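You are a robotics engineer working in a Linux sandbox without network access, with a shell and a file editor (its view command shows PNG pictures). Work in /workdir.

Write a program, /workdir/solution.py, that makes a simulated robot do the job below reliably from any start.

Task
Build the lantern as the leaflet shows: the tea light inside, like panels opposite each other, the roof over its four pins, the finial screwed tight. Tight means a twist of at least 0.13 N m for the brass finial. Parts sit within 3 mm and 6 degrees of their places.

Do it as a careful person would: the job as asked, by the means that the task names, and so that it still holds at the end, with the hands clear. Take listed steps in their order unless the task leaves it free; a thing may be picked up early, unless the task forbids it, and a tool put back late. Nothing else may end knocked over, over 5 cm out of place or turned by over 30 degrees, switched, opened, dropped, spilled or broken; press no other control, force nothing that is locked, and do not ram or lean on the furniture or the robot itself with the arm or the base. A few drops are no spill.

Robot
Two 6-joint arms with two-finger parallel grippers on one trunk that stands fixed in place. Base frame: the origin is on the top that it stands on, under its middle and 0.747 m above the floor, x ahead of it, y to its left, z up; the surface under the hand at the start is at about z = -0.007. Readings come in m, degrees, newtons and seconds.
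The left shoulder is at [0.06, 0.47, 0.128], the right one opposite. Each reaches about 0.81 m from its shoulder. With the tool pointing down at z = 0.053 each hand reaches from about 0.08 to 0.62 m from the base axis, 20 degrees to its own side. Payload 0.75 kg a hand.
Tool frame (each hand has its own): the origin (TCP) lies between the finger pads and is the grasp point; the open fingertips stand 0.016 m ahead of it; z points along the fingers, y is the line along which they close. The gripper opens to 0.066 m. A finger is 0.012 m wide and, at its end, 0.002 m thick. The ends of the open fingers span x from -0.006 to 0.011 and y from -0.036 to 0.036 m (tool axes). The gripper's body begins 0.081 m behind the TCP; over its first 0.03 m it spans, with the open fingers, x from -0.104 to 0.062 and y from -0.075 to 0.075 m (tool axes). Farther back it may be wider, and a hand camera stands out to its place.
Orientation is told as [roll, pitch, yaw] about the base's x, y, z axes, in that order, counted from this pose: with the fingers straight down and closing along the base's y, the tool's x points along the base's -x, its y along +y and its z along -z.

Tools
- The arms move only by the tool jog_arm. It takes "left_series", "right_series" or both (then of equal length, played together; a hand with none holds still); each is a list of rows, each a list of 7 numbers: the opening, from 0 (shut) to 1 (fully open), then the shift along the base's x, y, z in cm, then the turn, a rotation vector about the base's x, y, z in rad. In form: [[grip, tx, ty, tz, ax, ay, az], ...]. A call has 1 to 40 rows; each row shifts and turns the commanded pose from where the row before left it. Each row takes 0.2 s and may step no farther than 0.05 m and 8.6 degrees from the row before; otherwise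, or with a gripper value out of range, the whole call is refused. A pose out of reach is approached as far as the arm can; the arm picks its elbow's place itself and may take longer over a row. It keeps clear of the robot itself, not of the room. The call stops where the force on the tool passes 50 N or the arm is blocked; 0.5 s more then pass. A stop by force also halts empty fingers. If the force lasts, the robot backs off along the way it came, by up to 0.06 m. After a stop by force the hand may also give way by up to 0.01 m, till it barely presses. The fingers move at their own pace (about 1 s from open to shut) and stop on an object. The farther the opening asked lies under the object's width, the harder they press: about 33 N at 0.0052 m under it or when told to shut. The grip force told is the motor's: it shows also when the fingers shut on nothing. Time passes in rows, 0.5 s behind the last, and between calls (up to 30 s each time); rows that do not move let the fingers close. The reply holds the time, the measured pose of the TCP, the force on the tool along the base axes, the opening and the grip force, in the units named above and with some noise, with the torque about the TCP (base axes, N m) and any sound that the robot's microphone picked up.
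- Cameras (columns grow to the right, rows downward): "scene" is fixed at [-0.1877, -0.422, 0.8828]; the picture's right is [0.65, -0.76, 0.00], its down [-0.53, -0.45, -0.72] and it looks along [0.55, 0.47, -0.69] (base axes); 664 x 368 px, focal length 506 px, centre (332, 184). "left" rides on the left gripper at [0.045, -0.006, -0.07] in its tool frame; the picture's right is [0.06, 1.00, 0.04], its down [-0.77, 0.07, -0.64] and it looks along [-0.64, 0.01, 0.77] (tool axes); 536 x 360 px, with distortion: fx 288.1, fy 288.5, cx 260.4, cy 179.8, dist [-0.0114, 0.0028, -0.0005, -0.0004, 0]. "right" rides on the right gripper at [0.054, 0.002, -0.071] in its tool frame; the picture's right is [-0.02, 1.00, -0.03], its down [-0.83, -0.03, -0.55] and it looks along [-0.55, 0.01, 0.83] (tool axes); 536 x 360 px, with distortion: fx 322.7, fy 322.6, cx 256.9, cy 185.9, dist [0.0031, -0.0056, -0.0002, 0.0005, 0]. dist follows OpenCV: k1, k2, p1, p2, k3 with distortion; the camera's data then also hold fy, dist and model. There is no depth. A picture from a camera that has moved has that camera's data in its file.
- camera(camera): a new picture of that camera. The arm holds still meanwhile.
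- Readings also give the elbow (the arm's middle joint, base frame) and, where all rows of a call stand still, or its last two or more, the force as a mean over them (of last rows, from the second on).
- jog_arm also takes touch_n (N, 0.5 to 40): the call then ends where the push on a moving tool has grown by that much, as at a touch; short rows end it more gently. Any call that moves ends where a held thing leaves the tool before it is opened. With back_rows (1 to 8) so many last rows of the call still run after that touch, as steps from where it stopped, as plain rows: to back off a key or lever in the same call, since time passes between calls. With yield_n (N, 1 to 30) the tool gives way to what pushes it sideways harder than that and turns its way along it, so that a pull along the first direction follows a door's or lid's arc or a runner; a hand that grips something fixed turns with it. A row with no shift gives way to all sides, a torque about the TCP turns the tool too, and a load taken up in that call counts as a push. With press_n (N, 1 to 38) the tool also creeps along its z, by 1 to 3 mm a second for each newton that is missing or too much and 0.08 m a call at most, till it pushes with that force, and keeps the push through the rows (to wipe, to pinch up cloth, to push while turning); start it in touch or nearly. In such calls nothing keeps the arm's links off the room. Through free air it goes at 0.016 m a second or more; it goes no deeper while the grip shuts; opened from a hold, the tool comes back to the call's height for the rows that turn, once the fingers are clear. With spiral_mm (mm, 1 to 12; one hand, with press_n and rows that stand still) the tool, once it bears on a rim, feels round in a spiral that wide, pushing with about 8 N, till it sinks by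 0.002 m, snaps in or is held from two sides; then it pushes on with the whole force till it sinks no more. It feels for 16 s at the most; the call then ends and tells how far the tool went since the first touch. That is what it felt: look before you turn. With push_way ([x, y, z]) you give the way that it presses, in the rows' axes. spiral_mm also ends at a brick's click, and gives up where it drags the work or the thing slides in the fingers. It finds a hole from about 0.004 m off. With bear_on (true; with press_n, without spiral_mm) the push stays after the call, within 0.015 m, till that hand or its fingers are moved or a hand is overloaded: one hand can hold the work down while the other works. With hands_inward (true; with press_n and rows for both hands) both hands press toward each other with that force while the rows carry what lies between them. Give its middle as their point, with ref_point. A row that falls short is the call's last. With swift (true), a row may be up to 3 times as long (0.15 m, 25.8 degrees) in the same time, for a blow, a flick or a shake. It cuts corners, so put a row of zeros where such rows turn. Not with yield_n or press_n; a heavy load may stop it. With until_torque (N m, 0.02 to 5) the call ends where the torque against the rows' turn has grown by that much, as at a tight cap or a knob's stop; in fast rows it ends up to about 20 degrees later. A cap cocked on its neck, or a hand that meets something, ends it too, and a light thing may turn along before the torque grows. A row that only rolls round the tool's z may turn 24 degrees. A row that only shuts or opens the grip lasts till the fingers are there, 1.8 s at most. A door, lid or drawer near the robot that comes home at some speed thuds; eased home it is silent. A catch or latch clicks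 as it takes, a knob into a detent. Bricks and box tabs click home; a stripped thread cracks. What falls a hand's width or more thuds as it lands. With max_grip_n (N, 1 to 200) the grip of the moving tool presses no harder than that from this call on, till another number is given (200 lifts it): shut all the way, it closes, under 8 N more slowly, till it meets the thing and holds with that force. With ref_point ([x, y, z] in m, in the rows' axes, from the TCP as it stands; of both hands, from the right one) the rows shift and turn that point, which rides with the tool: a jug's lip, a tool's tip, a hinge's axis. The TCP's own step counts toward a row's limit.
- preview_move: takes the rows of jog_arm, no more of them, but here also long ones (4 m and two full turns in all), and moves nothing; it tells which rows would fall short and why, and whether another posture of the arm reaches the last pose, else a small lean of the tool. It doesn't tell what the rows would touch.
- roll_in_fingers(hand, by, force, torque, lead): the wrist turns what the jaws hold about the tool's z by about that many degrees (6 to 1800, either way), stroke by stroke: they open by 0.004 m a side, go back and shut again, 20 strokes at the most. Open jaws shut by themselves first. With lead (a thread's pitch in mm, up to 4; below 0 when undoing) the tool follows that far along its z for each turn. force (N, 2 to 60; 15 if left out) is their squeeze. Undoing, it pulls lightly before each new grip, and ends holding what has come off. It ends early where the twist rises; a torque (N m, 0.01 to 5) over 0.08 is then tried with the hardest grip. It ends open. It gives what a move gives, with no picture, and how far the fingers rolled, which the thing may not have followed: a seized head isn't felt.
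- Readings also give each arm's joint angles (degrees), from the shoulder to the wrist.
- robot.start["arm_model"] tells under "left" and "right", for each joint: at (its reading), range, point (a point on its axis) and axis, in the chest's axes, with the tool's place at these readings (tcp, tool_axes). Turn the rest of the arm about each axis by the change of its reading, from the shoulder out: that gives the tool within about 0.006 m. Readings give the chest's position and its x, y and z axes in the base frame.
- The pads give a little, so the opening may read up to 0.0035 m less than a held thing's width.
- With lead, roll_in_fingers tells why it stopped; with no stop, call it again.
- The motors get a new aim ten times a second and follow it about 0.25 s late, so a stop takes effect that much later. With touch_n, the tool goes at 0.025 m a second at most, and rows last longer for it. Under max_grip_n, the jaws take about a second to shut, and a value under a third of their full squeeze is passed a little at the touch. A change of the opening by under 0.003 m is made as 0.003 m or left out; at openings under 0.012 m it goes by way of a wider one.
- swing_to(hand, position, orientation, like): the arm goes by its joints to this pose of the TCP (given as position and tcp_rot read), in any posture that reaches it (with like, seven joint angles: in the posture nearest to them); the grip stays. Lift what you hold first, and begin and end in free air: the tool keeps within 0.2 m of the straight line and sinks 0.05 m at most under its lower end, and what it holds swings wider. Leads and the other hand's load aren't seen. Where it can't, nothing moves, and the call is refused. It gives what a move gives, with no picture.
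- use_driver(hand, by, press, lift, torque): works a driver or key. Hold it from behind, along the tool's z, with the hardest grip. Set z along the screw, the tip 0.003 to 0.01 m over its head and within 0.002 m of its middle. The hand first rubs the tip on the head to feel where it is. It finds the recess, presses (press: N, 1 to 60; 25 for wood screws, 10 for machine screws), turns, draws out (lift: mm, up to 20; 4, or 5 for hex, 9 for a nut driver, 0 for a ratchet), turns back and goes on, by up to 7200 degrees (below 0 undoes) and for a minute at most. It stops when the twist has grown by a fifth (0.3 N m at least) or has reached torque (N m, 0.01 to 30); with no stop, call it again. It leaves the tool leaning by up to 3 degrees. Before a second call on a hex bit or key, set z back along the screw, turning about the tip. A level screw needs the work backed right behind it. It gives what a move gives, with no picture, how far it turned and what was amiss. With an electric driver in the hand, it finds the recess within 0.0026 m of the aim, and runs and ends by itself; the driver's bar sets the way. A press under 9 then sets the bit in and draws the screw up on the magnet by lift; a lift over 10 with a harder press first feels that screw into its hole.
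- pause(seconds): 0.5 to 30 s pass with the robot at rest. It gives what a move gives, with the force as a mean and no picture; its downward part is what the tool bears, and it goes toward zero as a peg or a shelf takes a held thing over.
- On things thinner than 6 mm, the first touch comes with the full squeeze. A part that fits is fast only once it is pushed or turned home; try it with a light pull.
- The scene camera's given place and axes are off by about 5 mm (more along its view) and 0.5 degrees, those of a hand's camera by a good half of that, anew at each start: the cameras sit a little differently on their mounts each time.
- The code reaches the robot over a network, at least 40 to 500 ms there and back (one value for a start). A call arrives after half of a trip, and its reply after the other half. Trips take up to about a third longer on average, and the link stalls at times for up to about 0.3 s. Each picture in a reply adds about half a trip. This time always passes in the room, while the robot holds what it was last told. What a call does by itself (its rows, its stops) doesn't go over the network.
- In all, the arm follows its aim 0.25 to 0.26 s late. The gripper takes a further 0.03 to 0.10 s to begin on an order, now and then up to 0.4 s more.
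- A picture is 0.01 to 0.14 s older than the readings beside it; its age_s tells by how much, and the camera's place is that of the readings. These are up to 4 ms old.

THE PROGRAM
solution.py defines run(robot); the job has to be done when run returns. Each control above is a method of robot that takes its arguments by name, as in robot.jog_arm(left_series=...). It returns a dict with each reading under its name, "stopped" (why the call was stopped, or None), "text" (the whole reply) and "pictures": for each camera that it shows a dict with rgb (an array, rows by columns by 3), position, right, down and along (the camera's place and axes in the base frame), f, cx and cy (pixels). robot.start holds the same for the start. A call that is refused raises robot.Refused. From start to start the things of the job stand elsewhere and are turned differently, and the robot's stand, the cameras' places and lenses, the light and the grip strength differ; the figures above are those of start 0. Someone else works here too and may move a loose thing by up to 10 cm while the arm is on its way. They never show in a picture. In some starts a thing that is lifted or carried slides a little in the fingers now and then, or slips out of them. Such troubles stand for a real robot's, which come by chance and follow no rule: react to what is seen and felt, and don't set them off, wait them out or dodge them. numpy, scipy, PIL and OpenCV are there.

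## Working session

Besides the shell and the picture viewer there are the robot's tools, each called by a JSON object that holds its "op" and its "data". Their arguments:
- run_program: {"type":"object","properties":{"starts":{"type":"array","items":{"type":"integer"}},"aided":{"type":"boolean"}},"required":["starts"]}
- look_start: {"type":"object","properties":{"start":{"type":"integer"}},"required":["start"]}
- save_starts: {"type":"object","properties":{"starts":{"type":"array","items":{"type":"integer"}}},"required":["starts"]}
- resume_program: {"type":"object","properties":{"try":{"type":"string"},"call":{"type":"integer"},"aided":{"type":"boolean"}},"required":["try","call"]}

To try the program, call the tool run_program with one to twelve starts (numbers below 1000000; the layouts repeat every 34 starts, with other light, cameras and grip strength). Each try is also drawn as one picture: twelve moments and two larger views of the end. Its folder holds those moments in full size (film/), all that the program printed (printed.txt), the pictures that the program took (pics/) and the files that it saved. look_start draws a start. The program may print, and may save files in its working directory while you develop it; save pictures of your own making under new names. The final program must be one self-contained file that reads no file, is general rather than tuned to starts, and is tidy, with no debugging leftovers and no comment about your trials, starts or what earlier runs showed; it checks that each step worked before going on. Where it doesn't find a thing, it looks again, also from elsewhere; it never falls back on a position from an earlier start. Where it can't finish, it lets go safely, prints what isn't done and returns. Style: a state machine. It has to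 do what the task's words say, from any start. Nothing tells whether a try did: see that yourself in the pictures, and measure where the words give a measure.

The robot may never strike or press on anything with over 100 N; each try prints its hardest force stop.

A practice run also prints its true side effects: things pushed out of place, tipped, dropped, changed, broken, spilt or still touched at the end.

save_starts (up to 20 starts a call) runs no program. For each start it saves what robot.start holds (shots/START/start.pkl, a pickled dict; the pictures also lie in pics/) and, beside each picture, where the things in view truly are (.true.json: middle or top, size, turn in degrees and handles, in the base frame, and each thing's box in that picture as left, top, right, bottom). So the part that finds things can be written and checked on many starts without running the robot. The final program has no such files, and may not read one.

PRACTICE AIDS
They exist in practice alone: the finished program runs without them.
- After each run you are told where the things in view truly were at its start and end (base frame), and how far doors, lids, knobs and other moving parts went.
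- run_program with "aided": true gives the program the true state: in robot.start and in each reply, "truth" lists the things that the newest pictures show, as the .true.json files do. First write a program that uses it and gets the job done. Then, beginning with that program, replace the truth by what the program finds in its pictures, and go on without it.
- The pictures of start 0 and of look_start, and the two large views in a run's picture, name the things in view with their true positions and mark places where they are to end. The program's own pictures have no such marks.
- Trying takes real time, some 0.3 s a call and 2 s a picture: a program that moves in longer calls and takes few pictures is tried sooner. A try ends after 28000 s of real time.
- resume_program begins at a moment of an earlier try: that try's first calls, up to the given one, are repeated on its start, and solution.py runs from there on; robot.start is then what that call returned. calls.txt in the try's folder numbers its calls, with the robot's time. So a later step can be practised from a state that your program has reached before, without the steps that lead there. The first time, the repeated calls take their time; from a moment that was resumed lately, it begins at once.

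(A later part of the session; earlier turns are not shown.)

```bash
cd /workdir && sed 's/\.0\b//g' runs/025_start3/debug.txt | grep -v '^state\|^anchor'
```

```text
check 0.82 228 [-0.2 0 8.6 0.5 1.7 -15.8]
strokes left 0 128
finial 0.69 228 [0 0 8.8 0.6 -1.1 -0.4]
grip [0.7 0 -0.4] 25.70 [350 39 168] -134/0 [350 39 132] -87/0
turned [-0.3 0.1 1.2] 0.05 [349 40 169] -30/1 [349 40 134] -87/1
finial 0.70 227 [0.1 -0.1 8.1 2.8 1.3 0.1]
grip [1 1 -2.4] 25.10 [349 39 167] -30/0 [349 39 132] -87/0
turned [-0.7 0.8 -2.2] 0.05 [350 40 167] 74/1 [349 40 132] -87/1
finial 0.74 228 [0.1 -0 7.5 3.2 1.9 -2.4]
grip [0.6 -0.5 3.1] 25.40 [350 39 167] 74/0 [350 39 132] -87/0
turned [-0.3 1.4 3.5] 0.03 [349 41 167] 177/1 [349 40 133] -87/1
finial 0.67 228 [0.1 -0.1 6.9 1.9 2.1 2.6]
grip [-0.4 -0.8 0.5] 24.80 [348 40 166] 178/0 [348 40 132] -87/0
turned [-0.4 0.6 1.9] 0.02 [347 41 167] -78/1 [348 40 134] -88/1
finial 0.70 227 [0.1 -0.1 6.2 2.3 2.5 -9]
grip [0.7 1.7 -2] 25.40 [348 39 165] -78/0 [348 39 132] -88/0
turned [-0.7 1 -2.5] 0.07 [349 40 165] 26/1 [349 40 132] -87/0
finial 0.68 228 [0 -0.1 5.5 -0 0.6 7.9]
grip [1.1 1.1 -2.3] 25.40 [349 39 164] 26/0 [349 39 132] -87/0
turned [-1.6 0.6 -0.8] 0.06 [349 41 165] 130/1 [349 40 133] -87/1
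finial 0.64 232 [0 -0.1 4.8 2.1 3.1 1.7]
grip [1.4 -0.5 1.5] 25.70 [349 39 164] 130/0 [349 39 132] -87/0
turned [0.1 0.7 1.3] 0.00 [349 41 163] -126/1 [349 40 132] -87/1
finial 0.73 229 [0.1 -0.1 4.1 2.7 3.1 -1.4]
grip [-0.3 0.5 -3.4] 25.70 [348 40 163] -125/0 [348 40 132] -87/0
turned [-0.7 -0.6 -3.7] 0.06 [348 39 163] -20/0 [348 39 132] -88/0
finial 0.68 229 [0.1 -0.1 3.4 3.2 1.5 -10.6]
grip [-0.6 -0.3 -0.7] 25.70 [348 40 162] -20/0 [348 40 132] -88/0
turned [-0.5 0.8 -1.1] 0.01 [348 41 162] 84/0 [348 40 132] -88/0
finial 0.66 229 [0 -0.1 2.7 3.2 2.4 6.3]
grip [1.2 0.8 -1.2] 25.40 [348 40 162] 84/0 [348 40 132] -87/0
stop the left arm was stopped: stopped in row 32 (left hand): the held thing left the tool; the commanded pose is now the measured one [0.1 0.2 0] [337 38 164] -51/4 [339 38 135] -88/4
hard [-13 -6 1] -106.29 [337 40 165] -51/4 [339 40 135] -87/4
t 0.01 0.02 -107.46  [-88] [336 39 165] -51/4 [338 40 135] -87/4
t 0.04 0.02 -108.89  [-88] [336 40 165] -51/4 [338 40 135] -87/4
t 0.03 0.06 -110.53  [-88] [336 40 165] -51/4 [338 40 135] -87/4
t 0.03 0.04 -112.23  [-88] [336 39 165] -51/4 [338 39 135] -87/4
t 0.03 0.04 -113.50  [-88] [336 39 165] -51/4 [338 39 135] -87/4
t 0.03 0.04 -115.21  [-88] [336 39 164] -51/4 [338 40 135] -87/4
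t 0.04 0.02 -116.99  [-88] [337 39 164] -51/4 [338 40 135] -87/4
t 0.04 0.04 -118.10  [-88] [336 39 164] -51/4 [338 40 135] -87/4
t 0.01 0.06 -119.81  [-88] [336 39 164] -51/4 [338 40 135] -87/4
t 0.02 0.06 -121.20  [-88] [336 39 164] -51/4 [338 40 135] -87/4
t 0.02 0.05 -122.79  [-88] [336 39 164] -51/4 [338 40 135] -87/4
t 0.07 0.04 -124.00  [-88] [336 40 164] -51/4 [338 40 135] -87/4
t 0.01 0.08 -125.69  [-88] [336 40 164] -51/4 [338 40 135] -87/4
t 0.05 0.05 -127.40  [-88] [336 40 164] -51/4 [338 40 135] -87/4
t 0.04 0.01 -128.52  [-88] [336 40 165] -51/4 [338 40 135] -87/4
t 0.04 0.04 -130.18  [-88] [336 40 165] -51/4 [338 40 135] -87/4
t 0.06 0.04 -131.66  [-88] [336 40 165] -51/4 [338 40 135] -87/4
t 0.01 0.02 -133.32  [-88] [336 40 165] -51/4 [338 40 135] -87/4
t 0.07 0.05 -134.88  [-88] [335 40 165] -51/4 [337 40 135] -87/4
t 0.09 0.04 -136.38  [-88] [335 40 165] -51/4 [337 40 135] -87/4
t 0.06 0.04 -137.80  [-88] [335 40 165] -51/4 [337 40 135] -87/4
t 0.01 0.01 -139.21  [-88] [335 40 165] -51/4 [337 40 135] -87/4
t 0.07 0.01 -141.02  [-88] [335 40 165] -51/4 [337 40 135] -87/4
t 0.04 -0.01 -142.29  [-88] [335 40 165] -51/4 [337 40 135] -87/4
t 0.05 0.08 -143.79  [-88] [336 40 164] -51/4 [338 40 135] -87/4
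t 0.06 0.06 -145.51  [-88] [335 40 165] -51/4 [337 40 135] -87/4
t 0.07 0.06 -146.81  [-88] [335 40 165] -51/4 [337 40 135] -87/4
t 0.02 -0.02 -148.41  [-88] [336 40 164] -51/4 [338 40 135] -87/4
t 0.03 0.07 -149.90  [-88] [335 40 165] -51/4 [337 40 135] -87/4
t 0.03 0.03 -151.49  [-88] [335 40 165] -51/4 [337 40 135] -87/4
```

```bash
cd /workdir && wc -l src/*.py && cat src/i_job.py
```

```text
  177 src/a_base.py
  427 src/b_vision.py
  100 src/c_parts.py
   59 src/d_fingers.py
  302 src/e_arm.py
   44 src/f2_search.py
  169 src/f_world.py
  224 src/g_sight.py
  124 src/h_plan.py
  290 src/i_job.py
 1916 total
# --------------------------------------------------------------------- job

ORDER = ["tea light", "fir", "fir", "star", "star", "roof", "finial"]
SPINDLE = PAD * Z
STROKES = [(0, 128), (8, 56), (12, 56), (16, 56), (22, 56), (30, 56)]


class Job:
    """The state machine. Each state is a method that gives the next state."""

    def __init__(self, robot):
        self.bench = Bench(robot)
        self.part = self.seat = self.plan = None
        self.setbacks = Counter()

    def run(self):
        state = self.calibrate
        while state:
            debug("state", state.__name__, job=self)
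            state = state()

    @property
    def arm(self):
        return self.plan.arm

    @property
    def handling(self):
        return HANDLING[self.part.kind]

    def known(self, kind, built):
        return [part for part in self.bench.parts if part.kind == kind and part.built == built]

    def calibrate(self):
        self.bench.calibrate()
        return self.survey

    def missing(self):
        lacking = Counter(ORDER) - Counter(part.kind for part in self.bench.parts)
        return sorted(lacking.elements(), key=list(STANCES).index)

    def survey(self):
        bench, pictures = self.bench, []
        for arm in bench.arms[::-1]:
            bench.park(bench.other(arm))
            pictures += bench.sweep(arm, carry(bench.board, (-0.02, 0.19 * arm.sign, 0)), 0.19, 0.19, 7)
        for kind in self.missing():
            bench.find(kind, pictures, bench.board[:3, 3] - 0.04 * X, 0.22, 0.42)
        if self.missing():
            self.setbacks["survey"] += 1
            return self.survey if self.setbacks["survey"] < 3 else None
        bench.fixtures = trunk() + furniture(bench.board, bench.scale)
        return self.choose

    def choose(self):
        done = sum(part.built for part in self.bench.parts) - 1
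        if done == len(ORDER):
            return self.finish
        kind = ORDER[done]
        self.seat = seats_of(kind, self.bench.scale)[len(self.known(kind, True))]
        self.part = min(self.known(kind, False), key=lambda part: norm(part.middle - self.bench.frame.middle))
        return self.inspect

    def inspect(self):
        bench, part = self.bench, self.part
        arm = min(bench.arms, key=lambda arm: norm(arm.model.shoulder - part.middle))
        bench.park(bench.other(arm))
        arm.set_gap(FULL_GAP)
        pictures = bench.study(arm, part, 3)
        fit = best_fit(part.shape, part.place, spread_of(0.003, 5), pictures, bench.besides(part))
        debug("inspect", fit.support, fit.count, twist_of(inverse(part.place) @ fit.place) * 1000)
        if fit.support < 0.55:
            raise Trouble(f"the {part.kind} is not where it was")
        part.place = fit.place
        self.plan = Planner(bench, part).plan(bench.frame.place @ self.seat)
        return self.pick

    def pick(self):
        bench, arm, part = self.bench, self.arm, self.part
        goal = self.plan.source @ self.plan.grasp
        bench.park(bench.other(arm))
        arm.set_gap(self.handling.opening * MM)
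        bench.travel(arm, arm.reach(shifted(goal, (LIFT + 0.01) * Z)))
        arm.square_up(shifted(goal, LIFT * Z), 0.8)
        fit = Fit(part.shape, part.place, spread_of(0.0005, 0.5), [bench.look(arm)], bench.besides(part)).sharpen((5, 3, 2))
        debug("last look", fit.support, fit.count, twist_of(inverse(part.place) @ fit.place) * 1000)
        arm.move(shifted(goal, 0.005 * Z), 0.006)
        arm.settle(PAD, carry(goal, PAD), 0.0007)
        debug("at grasp", (carry(arm.tool, PAD) - carry(goal, PAD)) * 1000)
        arm.set_gap(0)
        debug("gripped", arm.gap * 1000, self.handling.width * bench.scale, (carry(arm.tool, PAD) - carry(goal, PAD)) * 1000)
        arm.load, arm.hold = part, inverse(self.plan.grasp)
        arm.move(shifted(goal, LIFT * Z), 0.008)
        return self.carry if self.plan.final else self.put_down

    def put_down(self):
        bench, arm = self.bench, self.arm
        goal = self.plan.target @ inverse(arm.hold)
        bench.travel(arm, arm.reach(shifted(goal, LIFT * Z)))
        arm.move(shifted(goal, 0.01 * Z), 0.006)
        arm.move(shifted(goal, -0.001 * Z), 0.004, free=False)
        self.let_go()
        return self.inspect

    def let_go(self):
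        arm = self.arm
        arm.load, arm.claims = None, []
        arm.set_gap(self.handling.opening * MM)
        arm.move(shifted(arm.tool, LIFT * Z), 0.008)

    def target(self):
        return nearest_twin(self.part.kind, self.bench.frame.place @ self.seat, self.plan.target)

    def level(self, height):
        """The tool pose at which the held part is so high over its seat."""
        return shifted(self.target(), height * Z) @ inverse(self.arm.hold)

    def length(self, millimetres):
        return millimetres * MM * self.bench.scale

    def height(self):
        return self.part.place[2, 3] - self.target()[2, 3]

    def carry(self):
        entry = self.length(self.handling.entry)
        self.bench.travel(self.arm, self.arm.reach(self.level(entry + 0.009)))
        return self.measure

    def refit_hold(self, pictures, slack):
        """The best fit of the held part, which may have slid or swung between the pads."""
        arm, part = self.arm, self.part
        pads = arm.tool @ pose(PAD)
        loose = spread_of((0.004, slack, 0.004), (500 * slack, 6, 500 * slack))
        best = None
        for swing, drop in itertools.product((0, -12, 12, -25, 25), (0, 0.008, 0.016, 0.024)):
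            guess = shifted(pads @ pose(axes=about(Y, swing)) @ inverse(pads) @ part.place, -drop * Z)
            fit = best_fit(part.shape, guess, spread_in(inverse(pads) @ guess, loose), pictures, self.bench.besides(part))
            if best is None or fit.support > best.support:
                best = fit
            if best.support > 0.75:
                break
        debug("hold", best.support, best.count, twist_of(inverse(part.place) @ best.place) * 1000, part=part, fit=best)
        if best.support < 0.5:
            raise Trouble(f"the {part.kind} is not in the hand")
        return best

    def measure(self):
        bench, arm, part = self.bench, self.arm, self.part
        watcher = bench.other(arm)
        watcher.set_gap(FULL_GAP)
        arm.claims = [arm.reach(self.level(h)) for h in np.linspace(self.plan.short, self.length(self.handling.entry), 3)]
        pictures = bench.study(watcher, part, 3, part.place[:3, 3])
        bench.anchor(pictures)
        part.place = self.refit_hold(pictures, 0.002).place
        arm.hold = inverse(arm.tool) @ part.place
        return self.line_up

    def glance(self):
        """See whether the part has moved in the fingers; gives by how much."""
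        bench, arm, part = self.bench, self.arm, self.part
        pictures = [bench.look(bench.other(arm))]
        bench.anchor(pictures)
        still = Fit(part.shape, part.place, spread_of(0.0002, 0.1), pictures, bench.besides(part)).sharpen()
        fit, corners = self.refit_hold(pictures, 0.0002), np.vstack(part.shape.corners)
        self.seen = fit.place
        if fit.support < still.support + 0.12:
            return 0.0
        moved = np.linalg.norm(carry(fit.place, corners) - carry(part.place, corners), axis=1).max()
        part.place, arm.hold = fit.place, inverse(arm.tool) @ fit.place
        debug("moved", moved * 1000, still.support)
        return moved

    def line_up(self):
        self.arm.square_up(self.level(self.length(self.handling.entry)), 0.35 if self.handling.symmetry >= 90 else 1)
        debug("squared", twist_of(inverse(self.target()) @ self.part.place) * 1000)
        return self.enter if self.glance() < 0.0015 else self.measure

    def enter(self):
        arm, mouth = self.arm, self.length(self.handling.mouth)
        point, seat = arm.hold[:3, 3], self.target()[:3, 3]
        arm.settle(point, seat + (mouth + 0.0035) * Z, 0.0006)
        debug("above", twist_of(inverse(self.target()) @ self.part.place) * 1000)
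        arm.lower(point, seat + (mouth - 0.0035) * Z, 0.0016, 0.003)
        self.glance()
        depth = mouth - (self.seen[2, 3] - self.target()[2, 3])
        debug("pecked", depth * 1000, twist_of(inverse(self.target()) @ self.part.place) * 1000, arm.force)
        if depth > 0.0016:
            self.goal = self.target()
            return self.sink
        self.setbacks["enter"] += 1
        if self.setbacks["enter"] > 12:
            raise Trouble("no way in")
        return self.line_up

    def sink(self):
        arm, part = self.arm, self.part
        if part.kind == "finial":
            self.let_go()
            return self.check
        step = np.clip(self.length(self.handling.mouth) - self.height(), 0.006, 0.016)
        height = max(self.plan.short, self.height() - step)
        last = height == self.plan.short
        goal = shifted(self.goal, height * Z) @ inverse(arm.hold)
        went = arm.lower(PAD, carry(goal, PAD), 0.002 if last else 0.003, 0.0045, goal[:3, :3])
        debug("sunk", went, height * 1000, twist_of(inverse(self.target()) @ part.place) * 1000, arm.force)
        if not went:
            raise Trouble("jam")
        if not last:
            arm.servo.learn(arm.q)
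            self.glance()
            return self.sink
        self.let_go()
        return self.check

    def check(self):
        bench, part = self.bench, self.part
        bench.park(self.arm)
        if part.kind != "finial":
            part.place = self.target()
        part.built = True
        pictures = bench.study(bench.other(self.arm), part, 2)
        part.built = False
        bench.anchor(pictures)
        fit = best_fit(part.shape, part.place, spread_of(0.003, 4), pictures, bench.besides(part))
        debug("check", fit.support, fit.count, twist_of(inverse(self.target()) @ fit.place) * 1000, part=part, fit=fit)
        part.built = True
        if part.kind == "finial":
            part.place = shifted(self.target(), (fit.place[2, 3] - self.target()[2, 3]) * Z)
            return self.straddle
        return self.choose

    def round_finial(self, rise=0.0):
        """The tool's poses along a stroke."""
        return [pose(self.part.place[:3, 3] + (0.0105 + rise) * Z, axes) @ pose(-SPINDLE) for axes in self.stroke]

    def straddle(self):
        bench, point = self.bench, self.part.middle
        arm = min(bench.arms, key=lambda arm: norm(arm.model.shoulder - point))
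        self.plan = self.plan._replace(arm=arm)
        for lean, half in STROKES:
            self.stroke = [hand_axes(bench.bearing(arm, point) + spin, lean) for spin in range(half, -half - 1, -8)]
            if all(arm.joints_for(tool, 0.014) is not None for tool in self.round_finial()):
                break
        debug("strokes", arm.side, lean, half)
        bench.park(bench.other(arm))
        arm.set_gap(FULL_GAP)
        tools = self.round_finial(0.012)
        bench.travel(arm, arm.reach(tools[len(tools) // 2]))
        arm.set_gap(self.handling.opening * MM)
        return self.wind_back

    def wind_back(self):
        bench, arm, part = self.bench, self.arm, self.part
        pictures = [bench.look(arm)]
        path = [arm.reach(tool) for tool in self.round_finial(0.007)]
        arm.follow(arm.through([arm.q, *path[int(cdist([arm.q], path).argmin())::-1]], 0.046))
        pictures.append(bench.look(arm))
        bench.anchor(pictures)
        fit = best_fit(part.shape, part.place, spread_of((0.0002, 0.0002, 0.001), 0.2), pictures, bench.besides(part))
        debug("finial", fit.support, fit.count, twist_of(inverse(self.target()) @ fit.place) * 1000, part=part, fit=fit)
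        part.place = shifted(self.target(), (fit.place[2, 3] - self.target()[2, 3]) * Z)
        return self.screw

    def screw(self):
        arm, tools = self.arm, self.round_finial()
        goal = carry(tools[0], SPINDLE)
        arm.steer(SPINDLE, goal + 0.002 * Z, tools[0][:3, :3])
        arm.servo.learn(arm.q)
        arm.steer(SPINDLE, np.minimum(goal, [9, 9, carry(arm.tool, SPINDLE)[2] - 0.0005]))
        arm.set_gap(0, 8)
        debug("grip", (carry(arm.tool, SPINDLE) - goal) * 1000, arm.gap * 1000, truth=arm)
        try:
            arm.follow([arm.reach(shifted(tool, -(0.001 + 0.001 * k / 30) * Z)) for k, tool in enumerate(tools)][1:], False, until_torque=0.1)
        except Trouble as trouble:
            debug("stop", trouble, arm.torque, truth=arm)
            return self.tighten
        debug("turned", (carry(arm.tool, SPINDLE) - goal) * 1000, arm.torque[2], truth=arm)
        arm.set_gap(self.handling.opening * MM)
        self.setbacks["stroke"] += 1
        return self.wind_back if self.setbacks["stroke"] < 40 else None

    def tighten(self):
        return None

    def finish(self):
        for arm in self.bench.arms:
            self.bench.park(arm)


def run(robot):
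    Job(robot).run()
```

```bash
cd /workdir && cat src/e_arm.py
```

```text
# -------------------------------------------------------------------- arms

FULL_GAP = 0.066
FRICTION = np.radians([0.13, 1.0, 0.42, 0.1, 0.14, 0.11])
ERROR_SPREAD = np.r_[np.radians([0.7, 0.7, 1.2, 2.5, 1.6, 3.0]), np.radians([0.04, 0.2, 0.25, 0.2]),
                     np.radians([0.1, 0.1]), [0.0005, 0.0004, 0.0007], np.radians([0.15, 0.15, 0.15]),
                     [0.002, 0.0015, 0.001]]


class Trouble(Exception):
    """A step did not work; the state machine decides what comes next."""


class Servo:
    """Where the joints come to rest for a command: friction makes them trail their aim, and weight makes them sag.

    The command's offset, the joints' softness and what is left over near one posture are learnt from free moves.
    """

    LEFT_OVER = np.diag(np.radians([0.1, 0.2, 0.25, 0.15, 0.2, 0.2]) ** 2)

    def __init__(self, model, q):
        self.model = model
        self.softness = np.radians([0, 0.17, 0.09, 0.55, 0.3, 0])
        self.lead, self.left_over = np.zeros(6), np.zeros(6)
        self.doubt = block_diag(np.zeros((6, 6)), np.diag(0.2 * self.softness) ** 2, self.LEFT_OVER)
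        self.restart(q)

    def restart(self, q):
        self.command, self.aim, self.last = self.model.forward(q), q, q
        self.doubt[:6, :6] += spread_of(0.004, 1)

    def sag(self, q):
        return self.softness * self.model.weight_torques(q) + self.left_over

    def step(self, shift, vector=(0, 0, 0)):
        self.command = stepped(self.command, shift, vector)
        aim = self.model.solve(self.command)
        if aim is not None:
            self.aim, self.lead = aim, (self.lead + aim - self.aim).clip(-FRICTION, FRICTION)
        return aim is not None

    def resting(self):
        return self.aim - self.lead + self.sag(self.aim)

    def learn(self, q):
        keep = np.exp(-0.1 - norm(q - self.last))
        fade = np.repeat([1, 1, keep], 6)
        self.last, self.left_over, self.doubt = q, keep * self.left_over, self.doubt * np.outer(fade, fade)
        self.doubt[12:, 12:] += (1 - keep ** 2) * self.LEFT_OVER
        self.doubt[:6, :6] += spread_of(0.0001, 0.03)
        tool, jacobian = self.model.jacobian(q)
        offset = np.linalg.solve(jacobian, block_diag(np.eye(3), tool[:3, :3]))
        effect = np.c_[offset, np.diag(self.model.weight_torques(q)), np.eye(6)]
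        noise = offset @ spread_of(0.0003, 0.08) @ offset.T
        gain = self.doubt @ effect.T @ np.linalg.inv(effect @ self.doubt @ effect.T + noise)
        change = gain @ (q - self.resting())
        self.doubt = self.doubt - gain @ effect @ self.doubt
        self.command = shifted(self.command, change[:3]) @ pose(axes=turn(change[3:6]))
        self.aim = self.aim + offset @ change[:6]
        self.softness, self.left_over = self.softness + change[6:12], self.left_over + change[12:]


class Arm:
    """One arm: where it truly is, and moves that make up for friction and sag."""

    def __init__(self, robot, side):
        self.robot, self.side = robot, side
        self.sign = 1 if side == "left" else -1
        self.model = Kinematics(robot.start, side)
        self.errors = np.zeros(len(ERROR_SPREAD))
        self.load = self.hold = None
        self.claims = []
        self.read(robot.start)
        self.servo = Servo(self.model, self.q)
        self.grip = 1.0
        self.first_picture = Picture(robot.start["pictures"][side])
        self.told_mount = inverse(self.model.forward(self.q)) @ self.first_picture.told
        self.mount = self.told_mount
        self.home = self.model.solve(pose((0.27, 0.42 * self.sign, 0.27), hand_axes(-15 * self.sign, 10)))

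    def read(self, reply):
        self.q = self.model.polish(read_joints(reply, self.side), read_pose(reply, self.side))
        self.gap = reply[self.side + "_finger_gap"]
        self.force = np.array(reply[self.side + "_wrist_force"])
        self.torque = np.array(reply[self.side + "_wrist_torque"])
        self.stopped = reply["stopped"]
        if self.load:
            self.load.place = self.tool @ self.hold

    def bends(self, q, errors):
        return errors[:6] + np.r_[0, errors[6:10], 0] * self.model.weight_torques(q)

    def stand(self, errors):
        foot = self.model.points[0]
        return pose(foot + errors[18:21], turn([*errors[10:12], 0])) @ pose(-foot)

    def tool_at(self, q, errors=None):
        errors = self.errors if errors is None else errors
        return self.stand(errors) @ self.model.forward(q + self.bends(q, errors))

    def camera_at(self, q, errors=None):
        errors = self.errors if errors is None else errors
        return self.tool_at(q, errors) @ twist(errors[12:18]) @ self.mount

    @property
    def tool(self):
        return self.tool_at(self.q)

    def joints_for(self, tool, slack=0.012, margin=4.0):
        """The readings at which the tool truly has this pose; None if it is out of easy reach."""
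        plain = inverse(self.stand(self.errors)) @ tool
        q = self.model.solve(plain) if self.model.slack(plain) > slack else None
        if q is None or q[4] < 0.2:
            return None
        q = q - self.bends(q - self.errors[:6], self.errors)
        return q if self.model.margin(q) > margin else None

    def reach(self, tool):
        q = self.joints_for(tool, 0.003, 0.5)
        if q is None:
            raise Trouble(f"out of the {self.side} arm's reach")
        return q

    def look(self):
        """A picture from this hand's camera, with the camera's true place."""
        for _ in range(3):
            picture = Picture(self.robot.camera(camera=self.side)["pictures"][self.side])
            shift, vector = gap_between(self.model.forward(self.q) @ self.told_mount, picture.told)
            if norm(shift) + 0.1 * norm(vector) < 0.0014:
                break
            self.rest(3)
        picture.q = self.q = self.model.polish(self.q, picture.told @ inverse(self.told_mount))
        picture.place = self.camera_at(self.q)
        picture.arm = self
        mask_fingers(picture, self.mount, self.gap)
        return picture

    def imagine(self, q):
        """A blank picture with the place and the blind spots that it would have in a posture."""
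        picture = copy.copy(self.first_picture)
        picture.free, picture.place = np.ones_like(picture.free), self.camera_at(q)
        mask_fingers(picture, self.mount, self.gap)
        return picture

    def rows_for(self, shift, vector=(0, 0, 0)):
        """Rows that shift and turn the commanded pose."""
        count = int(max(norm(shift) / 0.048, norm(vector) / 0.145)) + 1
        shift, vector = np.round(np.divide(shift, count), 5), np.round(np.divide(vector, count), 4)
        self.servo.step(shift * count, vector * count)
        return [[self.grip, *(shift * 100).tolist(), *vector.tolist()]] * count

    def rows_to(self, q, lead):
        return self.rows_for(*gap_between(self.servo.command, self.model.forward(q - self.servo.sag(q) + lead)))

    def still(self, count):
        return [[self.grip, 0, 0, 0, 0, 0, 0]] * count

    def send(self, rows, **options):
        for first in range(0, len(rows), 40):
            self.read(self.robot.jog_arm(**{self.side + "_series": rows[first:first + 40]}, **options))
            if self.stopped:
                self.servo.restart(self.q)
                raise Trouble(f"the {self.side} arm was stopped: {self.stopped}")

    def rest(self, count=1, **options):
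        self.send(self.still(count), **options)

    def follow(self, path, free=True, **options):
        """Go through a list of joint angles, one row each, aiming past each joint's friction."""
        rows, before, servo = [], self.q, self.servo
        for q in path:
            moving = np.abs(q - before) > np.where(np.sign(q - before) * servo.lead > 0.8 * FRICTION, 0, 0.002)
            lead = np.where(moving, np.sign(q - before) * FRICTION, servo.lead)
            if np.abs(lead - servo.lead).max() > 0.006 and not (free and rows):
                rows += self.rows_to(before, 0.1 * servo.lead + 0.9 * lead)
            before = np.where(moving, q, before)
            rows += self.rows_to(before, lead)
        self.send(rows + self.still(1), **options)
        if free:
            servo.learn(self.q)

    def through(self, postures, step):
        """Joint angles along straight lines between postures, the tool going about a step at a time."""
        path = []
        for a, b in zip(postures, postures[1:]):
            tools = [self.model.forward(q) for q in np.linspace(a, b, 4)]
            pieces = [gap_between(*pair) for pair in zip(tools, tools[1:])]
            length = 3 * max(max(norm(shift), 0.32 * norm(vector)) for shift, vector in pieces)
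            path += list(np.linspace(a, b, int(max(length, 0.2 * np.abs(b - a).max()) / step) + 2)[1:])
        return path

    def line_to(self, goal, step=0.02):
        """Joint angles along the straight way to a pose."""
        start = self.tool
        shift, vector = gap_between(start, goal)
        count = int(max(norm(shift) / step, norm(vector) / (5 * step))) + 1
        return [self.reach(stepped(start, shift * k / count, vector * k / count)) for k in range(1, count + 1)]

    def move(self, goal, step=0.02, free=True):
        """Go straight to a pose; in free air, what is missed is put down to sag."""
        self.follow(self.line_to(goal, step), free)

    def foresee(self, shifts, vector=(0, 0, 0)):
        """Where the tool will come to rest after these shifts of the command, the first with a turn."""
        servo = copy.copy(self.servo)
        if not all(servo.step(shift, np.multiply(vector, k == 0)) for k, shift in enumerate(shifts)):
            raise Trouble(f"out of the {self.side} arm's reach")
        return self.tool_at(servo.resting())

    def steer(self, point, goal, axes=None):
        """Bring a point that rides with the tool to a goal; the robot makes no turns of under half a degree."""
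        start, shifts = carry(self.foresee([]), point), []
        vector = np.zeros(3) if axes is None else turn_of(axes @ self.tool[:3, :3].T)
        vector *= norm(vector) > 0.01
        for stop in np.linspace(start, goal, int(norm(goal - start) / 0.005) + 2)[1:]:
            shifts.append(np.zeros(3))
            for _ in range(25):
                miss = stop - carry(self.foresee(shifts, vector), point)
                if norm(miss) < 0.00003:
                    break
                shifts[-1] = shifts[-1] + 0.7 * miss
        self.send([row for k, shift in enumerate(shifts) for row in self.rows_for(shift, vector * (k == 0))] + self.still(1))

    def settle(self, point, goal, within):
        """Steer through free air till the goal is met; the height counts less."""
        for _ in range(4):
            if norm((carry(self.tool, point) - goal) * [1, 1, 0.5]) < within:
                break
            self.steer(point, goal)
            self.servo.learn(self.q)

    def square_up(self, goal, degrees):
        """Come down to a pose from a little above it, again and again till its axes are met."""
        for attempt in range(4):
            if attempt or self.tool[2, 3] < goal[2, 3] + 0.005:
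                self.move(shifted(goal, 0.009 * Z), 0.01)
            self.move(goal, 0.005)
            if np.degrees(norm(gap_between(self.tool, goal)[1] * [0.4, 0.4, 1])) < degrees:
                break

    def lower(self, point, goal, within, push, axes=None):
        """Go down to a goal, aiming lower by up to push while it is not met; tells whether it was."""
        for extra in np.arange(0, push + 1e-6, 0.0015):
            self.steer(point, goal - extra * Z, axes)
            if carry(self.tool, point)[2] < goal[2] + within:
                return True
        return False

    def set_gap(self, gap, force=200):
        self.grip = float(np.clip(gap / FULL_GAP, 0, 1))
        self.rest(2, max_grip_n=force)


class Calibration:
    """Both arms' joint errors, the parts' scale and the frame's place, from pictures of the frame."""

    def __init__(self, arms, frame):
        self.arms = arms
        self.first = frame
        self.spread = np.r_[0.03, 0.03, 0.008, 0.2, 0.03, ERROR_SPREAD, ERROR_SPREAD]
        self.values = np.zeros(len(self.spread))
        self.views = []

    def frame(self, values=None):
        values = self.values if values is None else values
        return self.first @ twist(np.r_[values[:3], 0, 0, values[3]])

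    def columns(self, arm):
        return 5 + len(ERROR_SPREAD) * self.arms.index(arm) + np.arange(len(ERROR_SPREAD))

    def add(self, view):
        slop = np.diag(np.r_[[0.0002] * 3, [0.0007] * 3] ** 2)
        weight = np.linalg.inv(np.linalg.inv(view.information + 1e-3 * np.eye(6)) + slop)
        self.views.append((view.picture.arm, view.picture.q, view.seen, np.linalg.cholesky(weight).T))

    def expected(self, arm, q, values=None):
        """Where a frame of the drawn size would have to stand before the camera to look like the real one."""
        values = self.values if values is None else values
        seen = inverse(arm.camera_at(q, values[self.columns(arm)])) @ self.frame(values)
        seen[:3, 3] /= 1 + values[4]
        return seen

    def residual(self, view, values):
        arm, q, place, root = view
        return root @ twist_of(inverse(place) @ self.expected(arm, q, values))

    def solve(self, rounds=2):
        for _ in range(rounds):
            matrix, pull = np.diag(self.spread ** -2.0), -self.values / self.spread ** 2
            for view in self.views:
                columns = np.r_[np.arange(5), self.columns(view[0])]
                residual = self.residual(view, self.values)
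                nudged = self.values + 1e-4 * np.eye(len(self.values))[columns]
                jacobian = np.array([self.residual(view, v) - residual for v in nudged]).T / 1e-4
                weight = 1 / max(1.0, norm(residual) / 4)
                matrix[np.ix_(columns, columns)] += weight * jacobian.T @ jacobian
                pull[columns] -= weight * jacobian.T @ residual
            self.values = self.values + np.linalg.solve(matrix, pull)
        for arm in self.arms:
            arm.errors = self.values[self.columns(arm)]
        return float(np.median([norm(self.residual(view, self.values)) for view in self.views]))
```

```bash
cd /workdir && cat src/g_sight.py src/h_plan.py
```

```text
# ------------------------------------------------------------------- sight

def view_pose(arm, target, yaw, dip, distance, roll=0.0):
    """The tool pose from which the camera looks at a target along yaw, dip degrees below the level."""
    sight = about(Y, 7) @ unit(arm.mount[:3, 2] * [1, 0, 1])
    axes = hand_axes(yaw, 90 - dip - np.degrees(np.arctan2(-sight[0], sight[2]))) @ about(sight, roll)
    return pose(target - axes @ (sight * distance + arm.mount[:3, 3]), axes)


def spread_out(postures, count):
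    """So many postures as unlike each other as can be."""
    scaled, chosen = np.reshape(postures, (-1, 6)) * [3, 2, 2, 1, 1, 0.6], [0]
    while len(chosen) < min(count, len(postures)):
        chosen.append(int(cdist(scaled[chosen], scaled).min(0).argmax()))
    return [postures[k] for k in chosen[:len(postures)]]


def in_order(postures, start):
    """The postures in an order that keeps the way short."""
    rest, order = list(postures), [start]
    while rest:
        order.append(rest.pop(int(cdist(order[-1:], rest).argmin())))
    return order[1:]


class Bench:
    """The two arms and what they know of the table."""

    def __init__(self, robot):
        self.robot = robot
        self.arms = self.left, self.right = [Arm(robot, "left"), Arm(robot, "right")]
        self.fixtures = trunk() + unseen_table()
        self.parts, self.stands = [], []
        self.frame = None
        self.scale = 1.0
        self.chance = np.random.default_rng(0)

    def other(self, arm):
        return self.right if arm is self.left else self.left

    def room(self, arm):
        loose = [part for part in self.parts if not part.built and part not in (self.left.load, self.right.load)]
        return Room(arm, self.other(arm), self.fixtures + self.besides(None), loose)

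    def try_travel(self, arm, q):
        route = self.room(arm).route(q)
        if route:
            arm.follow(arm.through(route, 0.03 if arm.load else 0.042))
        return bool(route)

    def travel(self, arm, q):
        if not self.try_travel(arm, q):
            raise Trouble(f"no free way for the {arm.side} arm")

    def park(self, arm):
        if np.abs(arm.q - arm.home).max() > 0.1:
            self.travel(arm, arm.home)

    def bearing(self, arm, point):
        return heading(point - arm.model.shoulder)

    def viewpoints(self, arm, target, count, yaws, dips, ranges, rolls, berth=0.04, slack=0.025):
        """Free postures that look at a target, drawn from the given spans."""
        room, found = self.room(arm), []
        for _ in range(40 * count):
            values = [self.chance.uniform(*span) for span in (yaws, dips, ranges, rolls)]
            q = arm.joints_for(view_pose(arm, target, *values), slack)
            if q is not None and q[4] > 0.45 and room.clearance(q).min() > berth:
                found.append(q)
                if len(found) == count:
                    break
        return found

    def search_frame(self, picture):
        """The best match of the frame anywhere in front of the robot, in one picture."""
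        fits, picture.doubt = [], spread_of(0.01, 3)
        for x, y in itertools.product((0.24, 0.33, 0.42), (-0.12, -0.02, 0.08, 0.18)):
            fit = Fit(FRAME, pose((x, y, 0.004)), spread_of((0.05, 0.05, 0.005), (0.1, 0.1, 10)), [picture])
            fits.append(fit.slide(70, (-10, 0, 10)).hug((14, 10, 7, 5, 3)).sharpen())
        best = max(fits, key=lambda fit: fit.support * min(fit.count, 600))
        return best if best.support > 0.55 and best.count > 400 else None

    def find_frame(self):
        for y, arm in itertools.product((0.03, -0.08, 0.14), self.arms):
            target = np.array([0.33, y, 0.05])
            self.park(self.other(arm))
            bearing = self.bearing(arm, target)
            for q in self.viewpoints(arm, target, 1, (bearing - 10, bearing + 10), (50, 58), (0.32, 0.36), (0, 0)):
                self.travel(arm, q)
                fit = self.search_frame(arm.look())
                if fit:
                    place = fit.place
                    return pose((*place[:2, 3], 0.004), about(Z, wrap(heading(place[:3, 0]), 90)))
        raise Trouble("the frame is nowhere to be seen")

    def calibrate_arm(self, arm, calibration):
        self.park(self.other(arm))
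        target = carry(calibration.frame(), 0.06 * Z)
        bearing = self.bearing(arm, target)
        postures = self.viewpoints(arm, target, 120, (bearing - 80, bearing + 80), (30, 88), (0.2, 0.3), (-100, 100))
        pictures, fits = [], []
        for q in in_order(spread_out(postures, 14), arm.q):
            if not self.try_travel(arm, q):
                continue
            picture = arm.look()
            pictures.append((picture, arm.gap))
            picture.place, picture.doubt = inverse(calibration.expected(arm, picture.q)), spread_of(0.015, 4)
            fit = Fit(FRAME, np.eye(4), FIXED, [picture])
            if len(fits) < 6:
                fit.slide(70, (-5, 0, 5))
            if fit.hug().sharpen().support > 0.55 and fit.count > 300:
                fits.append(fit)
                calibration.add(fit.views[0])
                calibration.solve(1)
        if len(fits) < 8:
            raise Trouble(f"the {arm.side} camera saw too little of the frame")
        arm.mount = fit_mount(pictures[::2], arm.told_mount)[0]

    def calibrate(self):
        for arm in self.arms:
            arm.mount = fit_mount([(arm.first_picture, arm.gap)], arm.told_mount)[0]
        calibration = Calibration(self.arms, self.find_frame())
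        for arm in self.arms:
            self.calibrate_arm(arm, calibration)
        self.residual = calibration.solve(3)
        self.scale = 1 + calibration.values[4]
        self.board = calibration.frame()
        self.furnish()

    def furnish(self):
        self.frame = Thing("frame", FRAME.moved(np.eye(4), self.scale), self.board)
        self.frame.built = True
        self.parts, self.stands = [self.frame], stands(self.board, self.scale)
        self.shapes = {kind: shape.moved(np.eye(4), self.scale) for kind, shape in SHAPES.items()}

    def look(self, arm):
        picture = arm.look()
        picture.hide(arm_balls(self.other(arm), self.other(arm).q))
        return picture

    def sweep(self, arm, middle, half_x, half_y, count):
        """Pictures from high up that between them show a rectangle of the table several times."""
        spots = self.ground(middle + grid(half_x, half_y)[::10, ::10]).reshape(-1, 3)
        postures = []
        for target in self.chance.choice(spots, 40):
            yaw = self.bearing(arm, target)
            postures += self.viewpoints(arm, target + 0.04 * Z, 1, (yaw - 70, yaw + 70), (48, 75), (0.28, 0.36), (-90, 90))
        shown = []
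        for picture in map(arm.imagine, postures):
            seen = carry(inverse(picture.place), np.array([spots, spots + 0.06 * Z]))
            shown.append(picture.shows(picture.project(seen)).all(0) & (np.linalg.norm(seen[0], axis=1) < 0.5))
        times, chosen = np.zeros(len(spots)), []
        while postures and len(chosen) < count:
            best = int(np.argmax(np.array(shown) @ 0.45 ** times))
            times += shown.pop(best)
            chosen.append(postures.pop(best))
        return [self.look(arm) for q in in_order(chosen, arm.q) if self.try_travel(arm, q)]

    def ground(self, points):
        """The points brought down onto the mat, or the table beside it."""
        on_mat = (np.abs(carry(inverse(self.board), points)[..., :2]) < MAT * self.scale * MM).all(-1)
        return points * [1, 1, 0] + np.multiply.outer(self.board[2, 3] - MAT_HEIGHT * MM * ~on_mat, Z)

    def besides(self, thing):
        return [other for other in self.parts + self.stands if other is not thing]

    def find(self, kind, pictures, middle, half_x, half_y):
        """A part of a kind that rests within a rectangle and is not known yet; or None."""
        shape, ground = self.shapes[kind], self.ground(middle + grid(half_x, half_y))
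        covers = [picture.cover(self.parts) for picture in pictures]
        fits = [Fit(shape, place, level_spread(place, (0.005, 0.005, 0.002), (3, 3, 12)), pictures, self.besides(None))
                for stance in STANCES[kind] for place in likely_places(shape, stance, pictures, covers, ground, 4)]
        for fit in sorted((fit.hug((7, 5, 3)).sharpen() for fit in fits), key=lambda fit: -fit.support):
            part = Thing(kind, shape, fit.place)
            apart = all(norm((part.middle - other.middle)[:2]) > 0.02 for other in self.parts)
            if fit.support > 0.55 and fit.count > 80 and apart:
                debug("found", kind, fit.support, fit.count, part=part)
                self.parts.append(part)
                return part
        return None

    def promise(self, arm, q, thing):
        """How well a picture from this posture would fix a thing's pose."""
        picture = arm.imagine(q)
        picture.hide(arm_balls(self.other(arm), self.other(arm).q))
        view = View(picture, thing.shape, thing.place, self.besides(thing))
        view.choose()
        normals = across(picture, carry(view.seen, view.points), view.ways @ view.seen[:3, :3].T)[1]
        jacobian = edge_jacobian(picture, view.seen, view.points, normals)
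        return jacobian.T @ jacobian

    def study(self, arm, thing, count, target=None):
        """Pictures of a thing from those free viewpoints that together show it best, the very best last."""
        target = thing.middle if target is None else target
        size = np.ptp(np.vstack(thing.shape.corners), axis=0).max()
        yaw = self.bearing(arm, target)
        postures = [q for near in (0.1 + 0.5 * size, 0.2 + 0.5 * size) for q in self.viewpoints(
            arm, target, 25, (yaw - 100, yaw + 100), (8, 80), (near, near + 0.11), (-70, 70), 0.025)]
        gains = {k: self.promise(arm, q, thing) for k, q in enumerate(postures)}
        known, weights, pictures = np.linalg.inv(spread_of(0.002, 2)), np.repeat([1, 0.1 * size ** 2], 3), []
        while gains and len(pictures) < count:
            chosen = []
            while gains and len(pictures + chosen) < count:
                chosen.append(min(gains, key=lambda k: np.diag(np.linalg.inv(known + gains[k])) @ weights))
                known = known + gains.pop(chosen[-1])
            pictures += [self.look(arm) for k in chosen[::-1] if self.try_travel(arm, postures[k])]
        return pictures

    def anchor(self, pictures):
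        """Find the lantern anew, by its roof once that is on, and tie the pictures' places to it."""
        built = [part for part in self.parts if part.built]
        mark = next((part for part in built if part.kind == "roof"), self.frame)
        spread = spread_of((0.001, 0.001, 0.0002), (0.05, 0.05, 0.6))
        fit = best_fit(mark.shape, mark.place, spread, pictures, self.besides(mark))
        debug("anchor", fit.support, [view.count for view in fit.views], twist_of(inverse(mark.place) @ fit.place) * 1000)
        if fit.support < 0.4:
            return
        change = fit.place @ inverse(mark.place)
        for part in built:
            part.place = change @ part.place
        for view in fit.views:
            left = np.linalg.inv(np.linalg.inv(spread_in(view.seen, view.picture.doubt)) + 0.3 * view.information)
            view.picture.place = fit.place @ inverse(view.seen)
            view.picture.doubt = spread_in(inverse(view.seen), left)
# ---------------------------------------------------------------- planning

PAD = np.array([3.1, 0, 11.0]) * MM
LIFT = 0.036

# width and opening of the grip; spots where the pads go; leans of the hand; the part's symmetry;
# the heights over its seat at which it first meets the lantern and at which it is well clear. Lengths in mm.
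Handling = namedtuple("Handling", "width opening spots leans symmetry mouth entry")
PANEL_HANDLING = Handling(3.8, 24, [(x, 0, PANEL_TOP - depth) for x in (-30, -14, 14, 30) for depth in (12, 18, 24)],
                          range(-80, 81, 10), 180, POST_TOP - FLOOR, PIN_TOP - FLOOR + 4)
HANDLING = {
    "tea light": Handling(2 * LIGHT_RADIUS, 50, [(0, 0, LIGHT_TOP - 4.5)], (-20, -8, -4, 0, 4, 8, 20), 15, 4.8, 14),
    "fir": PANEL_HANDLING,
    "star": PANEL_HANDLING,
    "roof": Handling(2 * BLOCK_HALF, 52, [(0, 0, BLOCK_FOOT + 11)], range(-50, 51, 10), 90, 8, 15),
    "finial": Handling(2 * FINIAL_RADIUS, 40, [(0, 0, 8.0)], range(-120, 121, 10), 15, 10, 16),
}

Station = namedtuple("Station", "cost place short")
Plan = namedtuple("Plan", "cost arm grasp source target short final")
NO_STATION = Station(np.inf, None, 0.0)


def twins(kind, place):
    """The poses that a part's symmetry makes alike; of a round part that lies, one has its y level."""
    symmetry = HANDLING[kind].symmetry
    first = heading(place[2, :2]) if symmetry < 90 and abs(place[2, 2]) < 0.9 else 0.0
    return [place @ pose(axes=about(Z, first + spin)) for spin in range(0, 360, symmetry)]


def nearest_twin(kind, place, like):
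    spin = np.degrees(angle_about(place[:3, 2], place[:3, 0], like[:3, 0]))
    symmetry = HANDLING[kind].symmetry
    return place @ pose(axes=about(Z, spin if symmetry < 90 else spin - wrap(spin, symmetry)))


class Planner:
    """Chooses the arm and the grasp with which a part can be both taken up and put down."""

    def __init__(self, bench, part):
        self.bench, self.part = bench, part
        self.handling = HANDLING[part.kind]
        self.grasps = [pose(np.multiply(spot, MM * bench.scale), hand_axes(0, lean)) @ pose(-PAD)
                       for spot, lean in itertools.product(self.handling.spots, self.handling.leans)]
        self.lowest = min(carry(grasp, PAD)[2] for grasp in self.grasps)

    def effort(self, room, shut, tool, rise):
        """The cost of working at a tool pose and of the way straight up from it."""
        arm, tools = room.arm, [shifted(tool, share * rise * Z) for share in (1, 0, 0.5)]
        postures = []
        for each in tools:
            postures.append(arm.joints_for(each))
            if postures[-1] is None:
                return np.inf
        free = min(room.clearance(q, self.handling.opening * MM)[0] for q in postures)
        free = min(free, *(shut.clearance(q, self.handling.width * MM)[0] for q in postures))
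        if free < 0.0025:
            return np.inf
        lean = np.degrees(np.arccos(np.clip(-tool[2, 2], -1, 1)))
        return ((lean / 45) ** 2 + 15 * tool[2, 1] ** 2 + 4 * np.exp(-free / 0.004)
                + 6 * np.exp(-arm.model.slack(tools[0]) / 0.02) + 6 * np.exp(-postures[0][4] / 0.2)
                + 2 * np.exp(-arm.model.margin(postures[1]) / 8) + 0.03 * postures[1][5] ** 2)

    def stations(self, arm, place, rise, shorts=(0.0,), wanted=None):
        """For each grasp, the best way to hold the part at a place, or as little short of it as can be."""
        things = self.bench.fixtures + self.bench.besides(self.part)
        result, shut = [NO_STATION] * len(self.grasps), Room(arm, None, things)
        for short in shorts:
            room = Room(arm, None, things + [Thing(None, self.part.shape, shifted(place, short * Z))])
            open_ones = [k for k, found in enumerate(result) if found is NO_STATION and (not wanted or wanted[k].place is not None)]
            for twin, k in itertools.product(twins(self.part.kind, place), open_ones):
                tool = shifted(twin, short * Z) @ self.grasps[k]
                if tool[2, 2] < 0 and abs(tool[2, 1]) < 0.52:
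                    aside, _, high = carry(self.grasps[k], PAD) - self.lowest * Z
                    cost = self.effort(room, shut, tool, rise - short) + short / 0.012 + (aside / 0.03) ** 2 + high / 0.008
                    if cost < result[k].cost:
                        result[k] = Station(cost, twin, short)
        return result

    def best(self, sources, targets, final):
        plans = [Plan(a.cost + b.cost, arm, grasp, a.place, b.place, b.short, final)
                 for arm in sources for grasp, a, b in zip(self.grasps, sources[arm], targets[arm])]
        return min(plans, key=lambda plan: plan.cost)

    def stopovers(self):
        """Free places on the mat where the part can be put down and taken anew."""
        bench = self.bench
        if self.part.kind == "tea light":
            rests = [np.eye(4)]
        elif self.part.kind == "finial":
            rests = [pose(axes=about(Z, spin)) @ STANCES["finial"][0][0] for spin in (90, -90, 130, -130)]
        else:
            return []
        room = Room(bench.left, None, bench.besides(self.part))
        spots = [carry(bench.board, (x, y, 0)) for x, y in ((-0.1, 0.05), (-0.1, -0.03), (-0.09, -0.12), (0, -0.2), (0, -0.28))]
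        spots = [spot for spot in spots if room.around(np.array([[*spot + 0.01 * Z, 0]])) > 0.025]
        return [pose(spot, bench.board[:3, :3]) @ rest for spot in spots for rest in rests]

    def plan(self, seat):
        arms, kind = self.bench.arms, self.part.kind
        entry = self.handling.entry * MM * self.bench.scale + 0.01
        shorts = {"tea light": [0.0], "roof": [0.0], "finial": [0.006]}.get(kind, np.arange(0, 0.06, 0.006))
        sources = {arm: self.stations(arm, self.part.place, LIFT + 0.01) for arm in arms}
        seats = {arm: self.stations(arm, seat, entry, shorts) for arm in arms}
        best = self.best(sources, seats, True)
        if best.cost > 9:
            for place in self.stopovers():
                stops = {arm: self.stations(arm, place, LIFT + 0.01) for arm in arms}
                first = self.best(sources, stops, False)
                cost = 0.5 * first.cost + self.best(stops, seats, True).cost + 1
                if cost < best.cost:
                    best = first._replace(cost=cost)
        if not np.isfinite(best.cost):
            raise Trouble(f"no grasp takes the {kind} to its place")
        return best


def seats_of(kind, scale):
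    """Where the parts of a kind belong, in the frame's axes."""
    if kind in ("fir", "star"):
        turns = (-90, 90) if kind == "fir" else (180, 0)
        return [pose(axes=about(Z, angle)) @ pose(np.array([0, SLOT, FLOOR]) * scale * MM) for angle in turns]
    height = {"tea light": FLOOR, "roof": POST_TOP, "finial": POST_TOP + BLOCK_TOP}[kind]
    return [pose(height * scale * MM * Z)]
```

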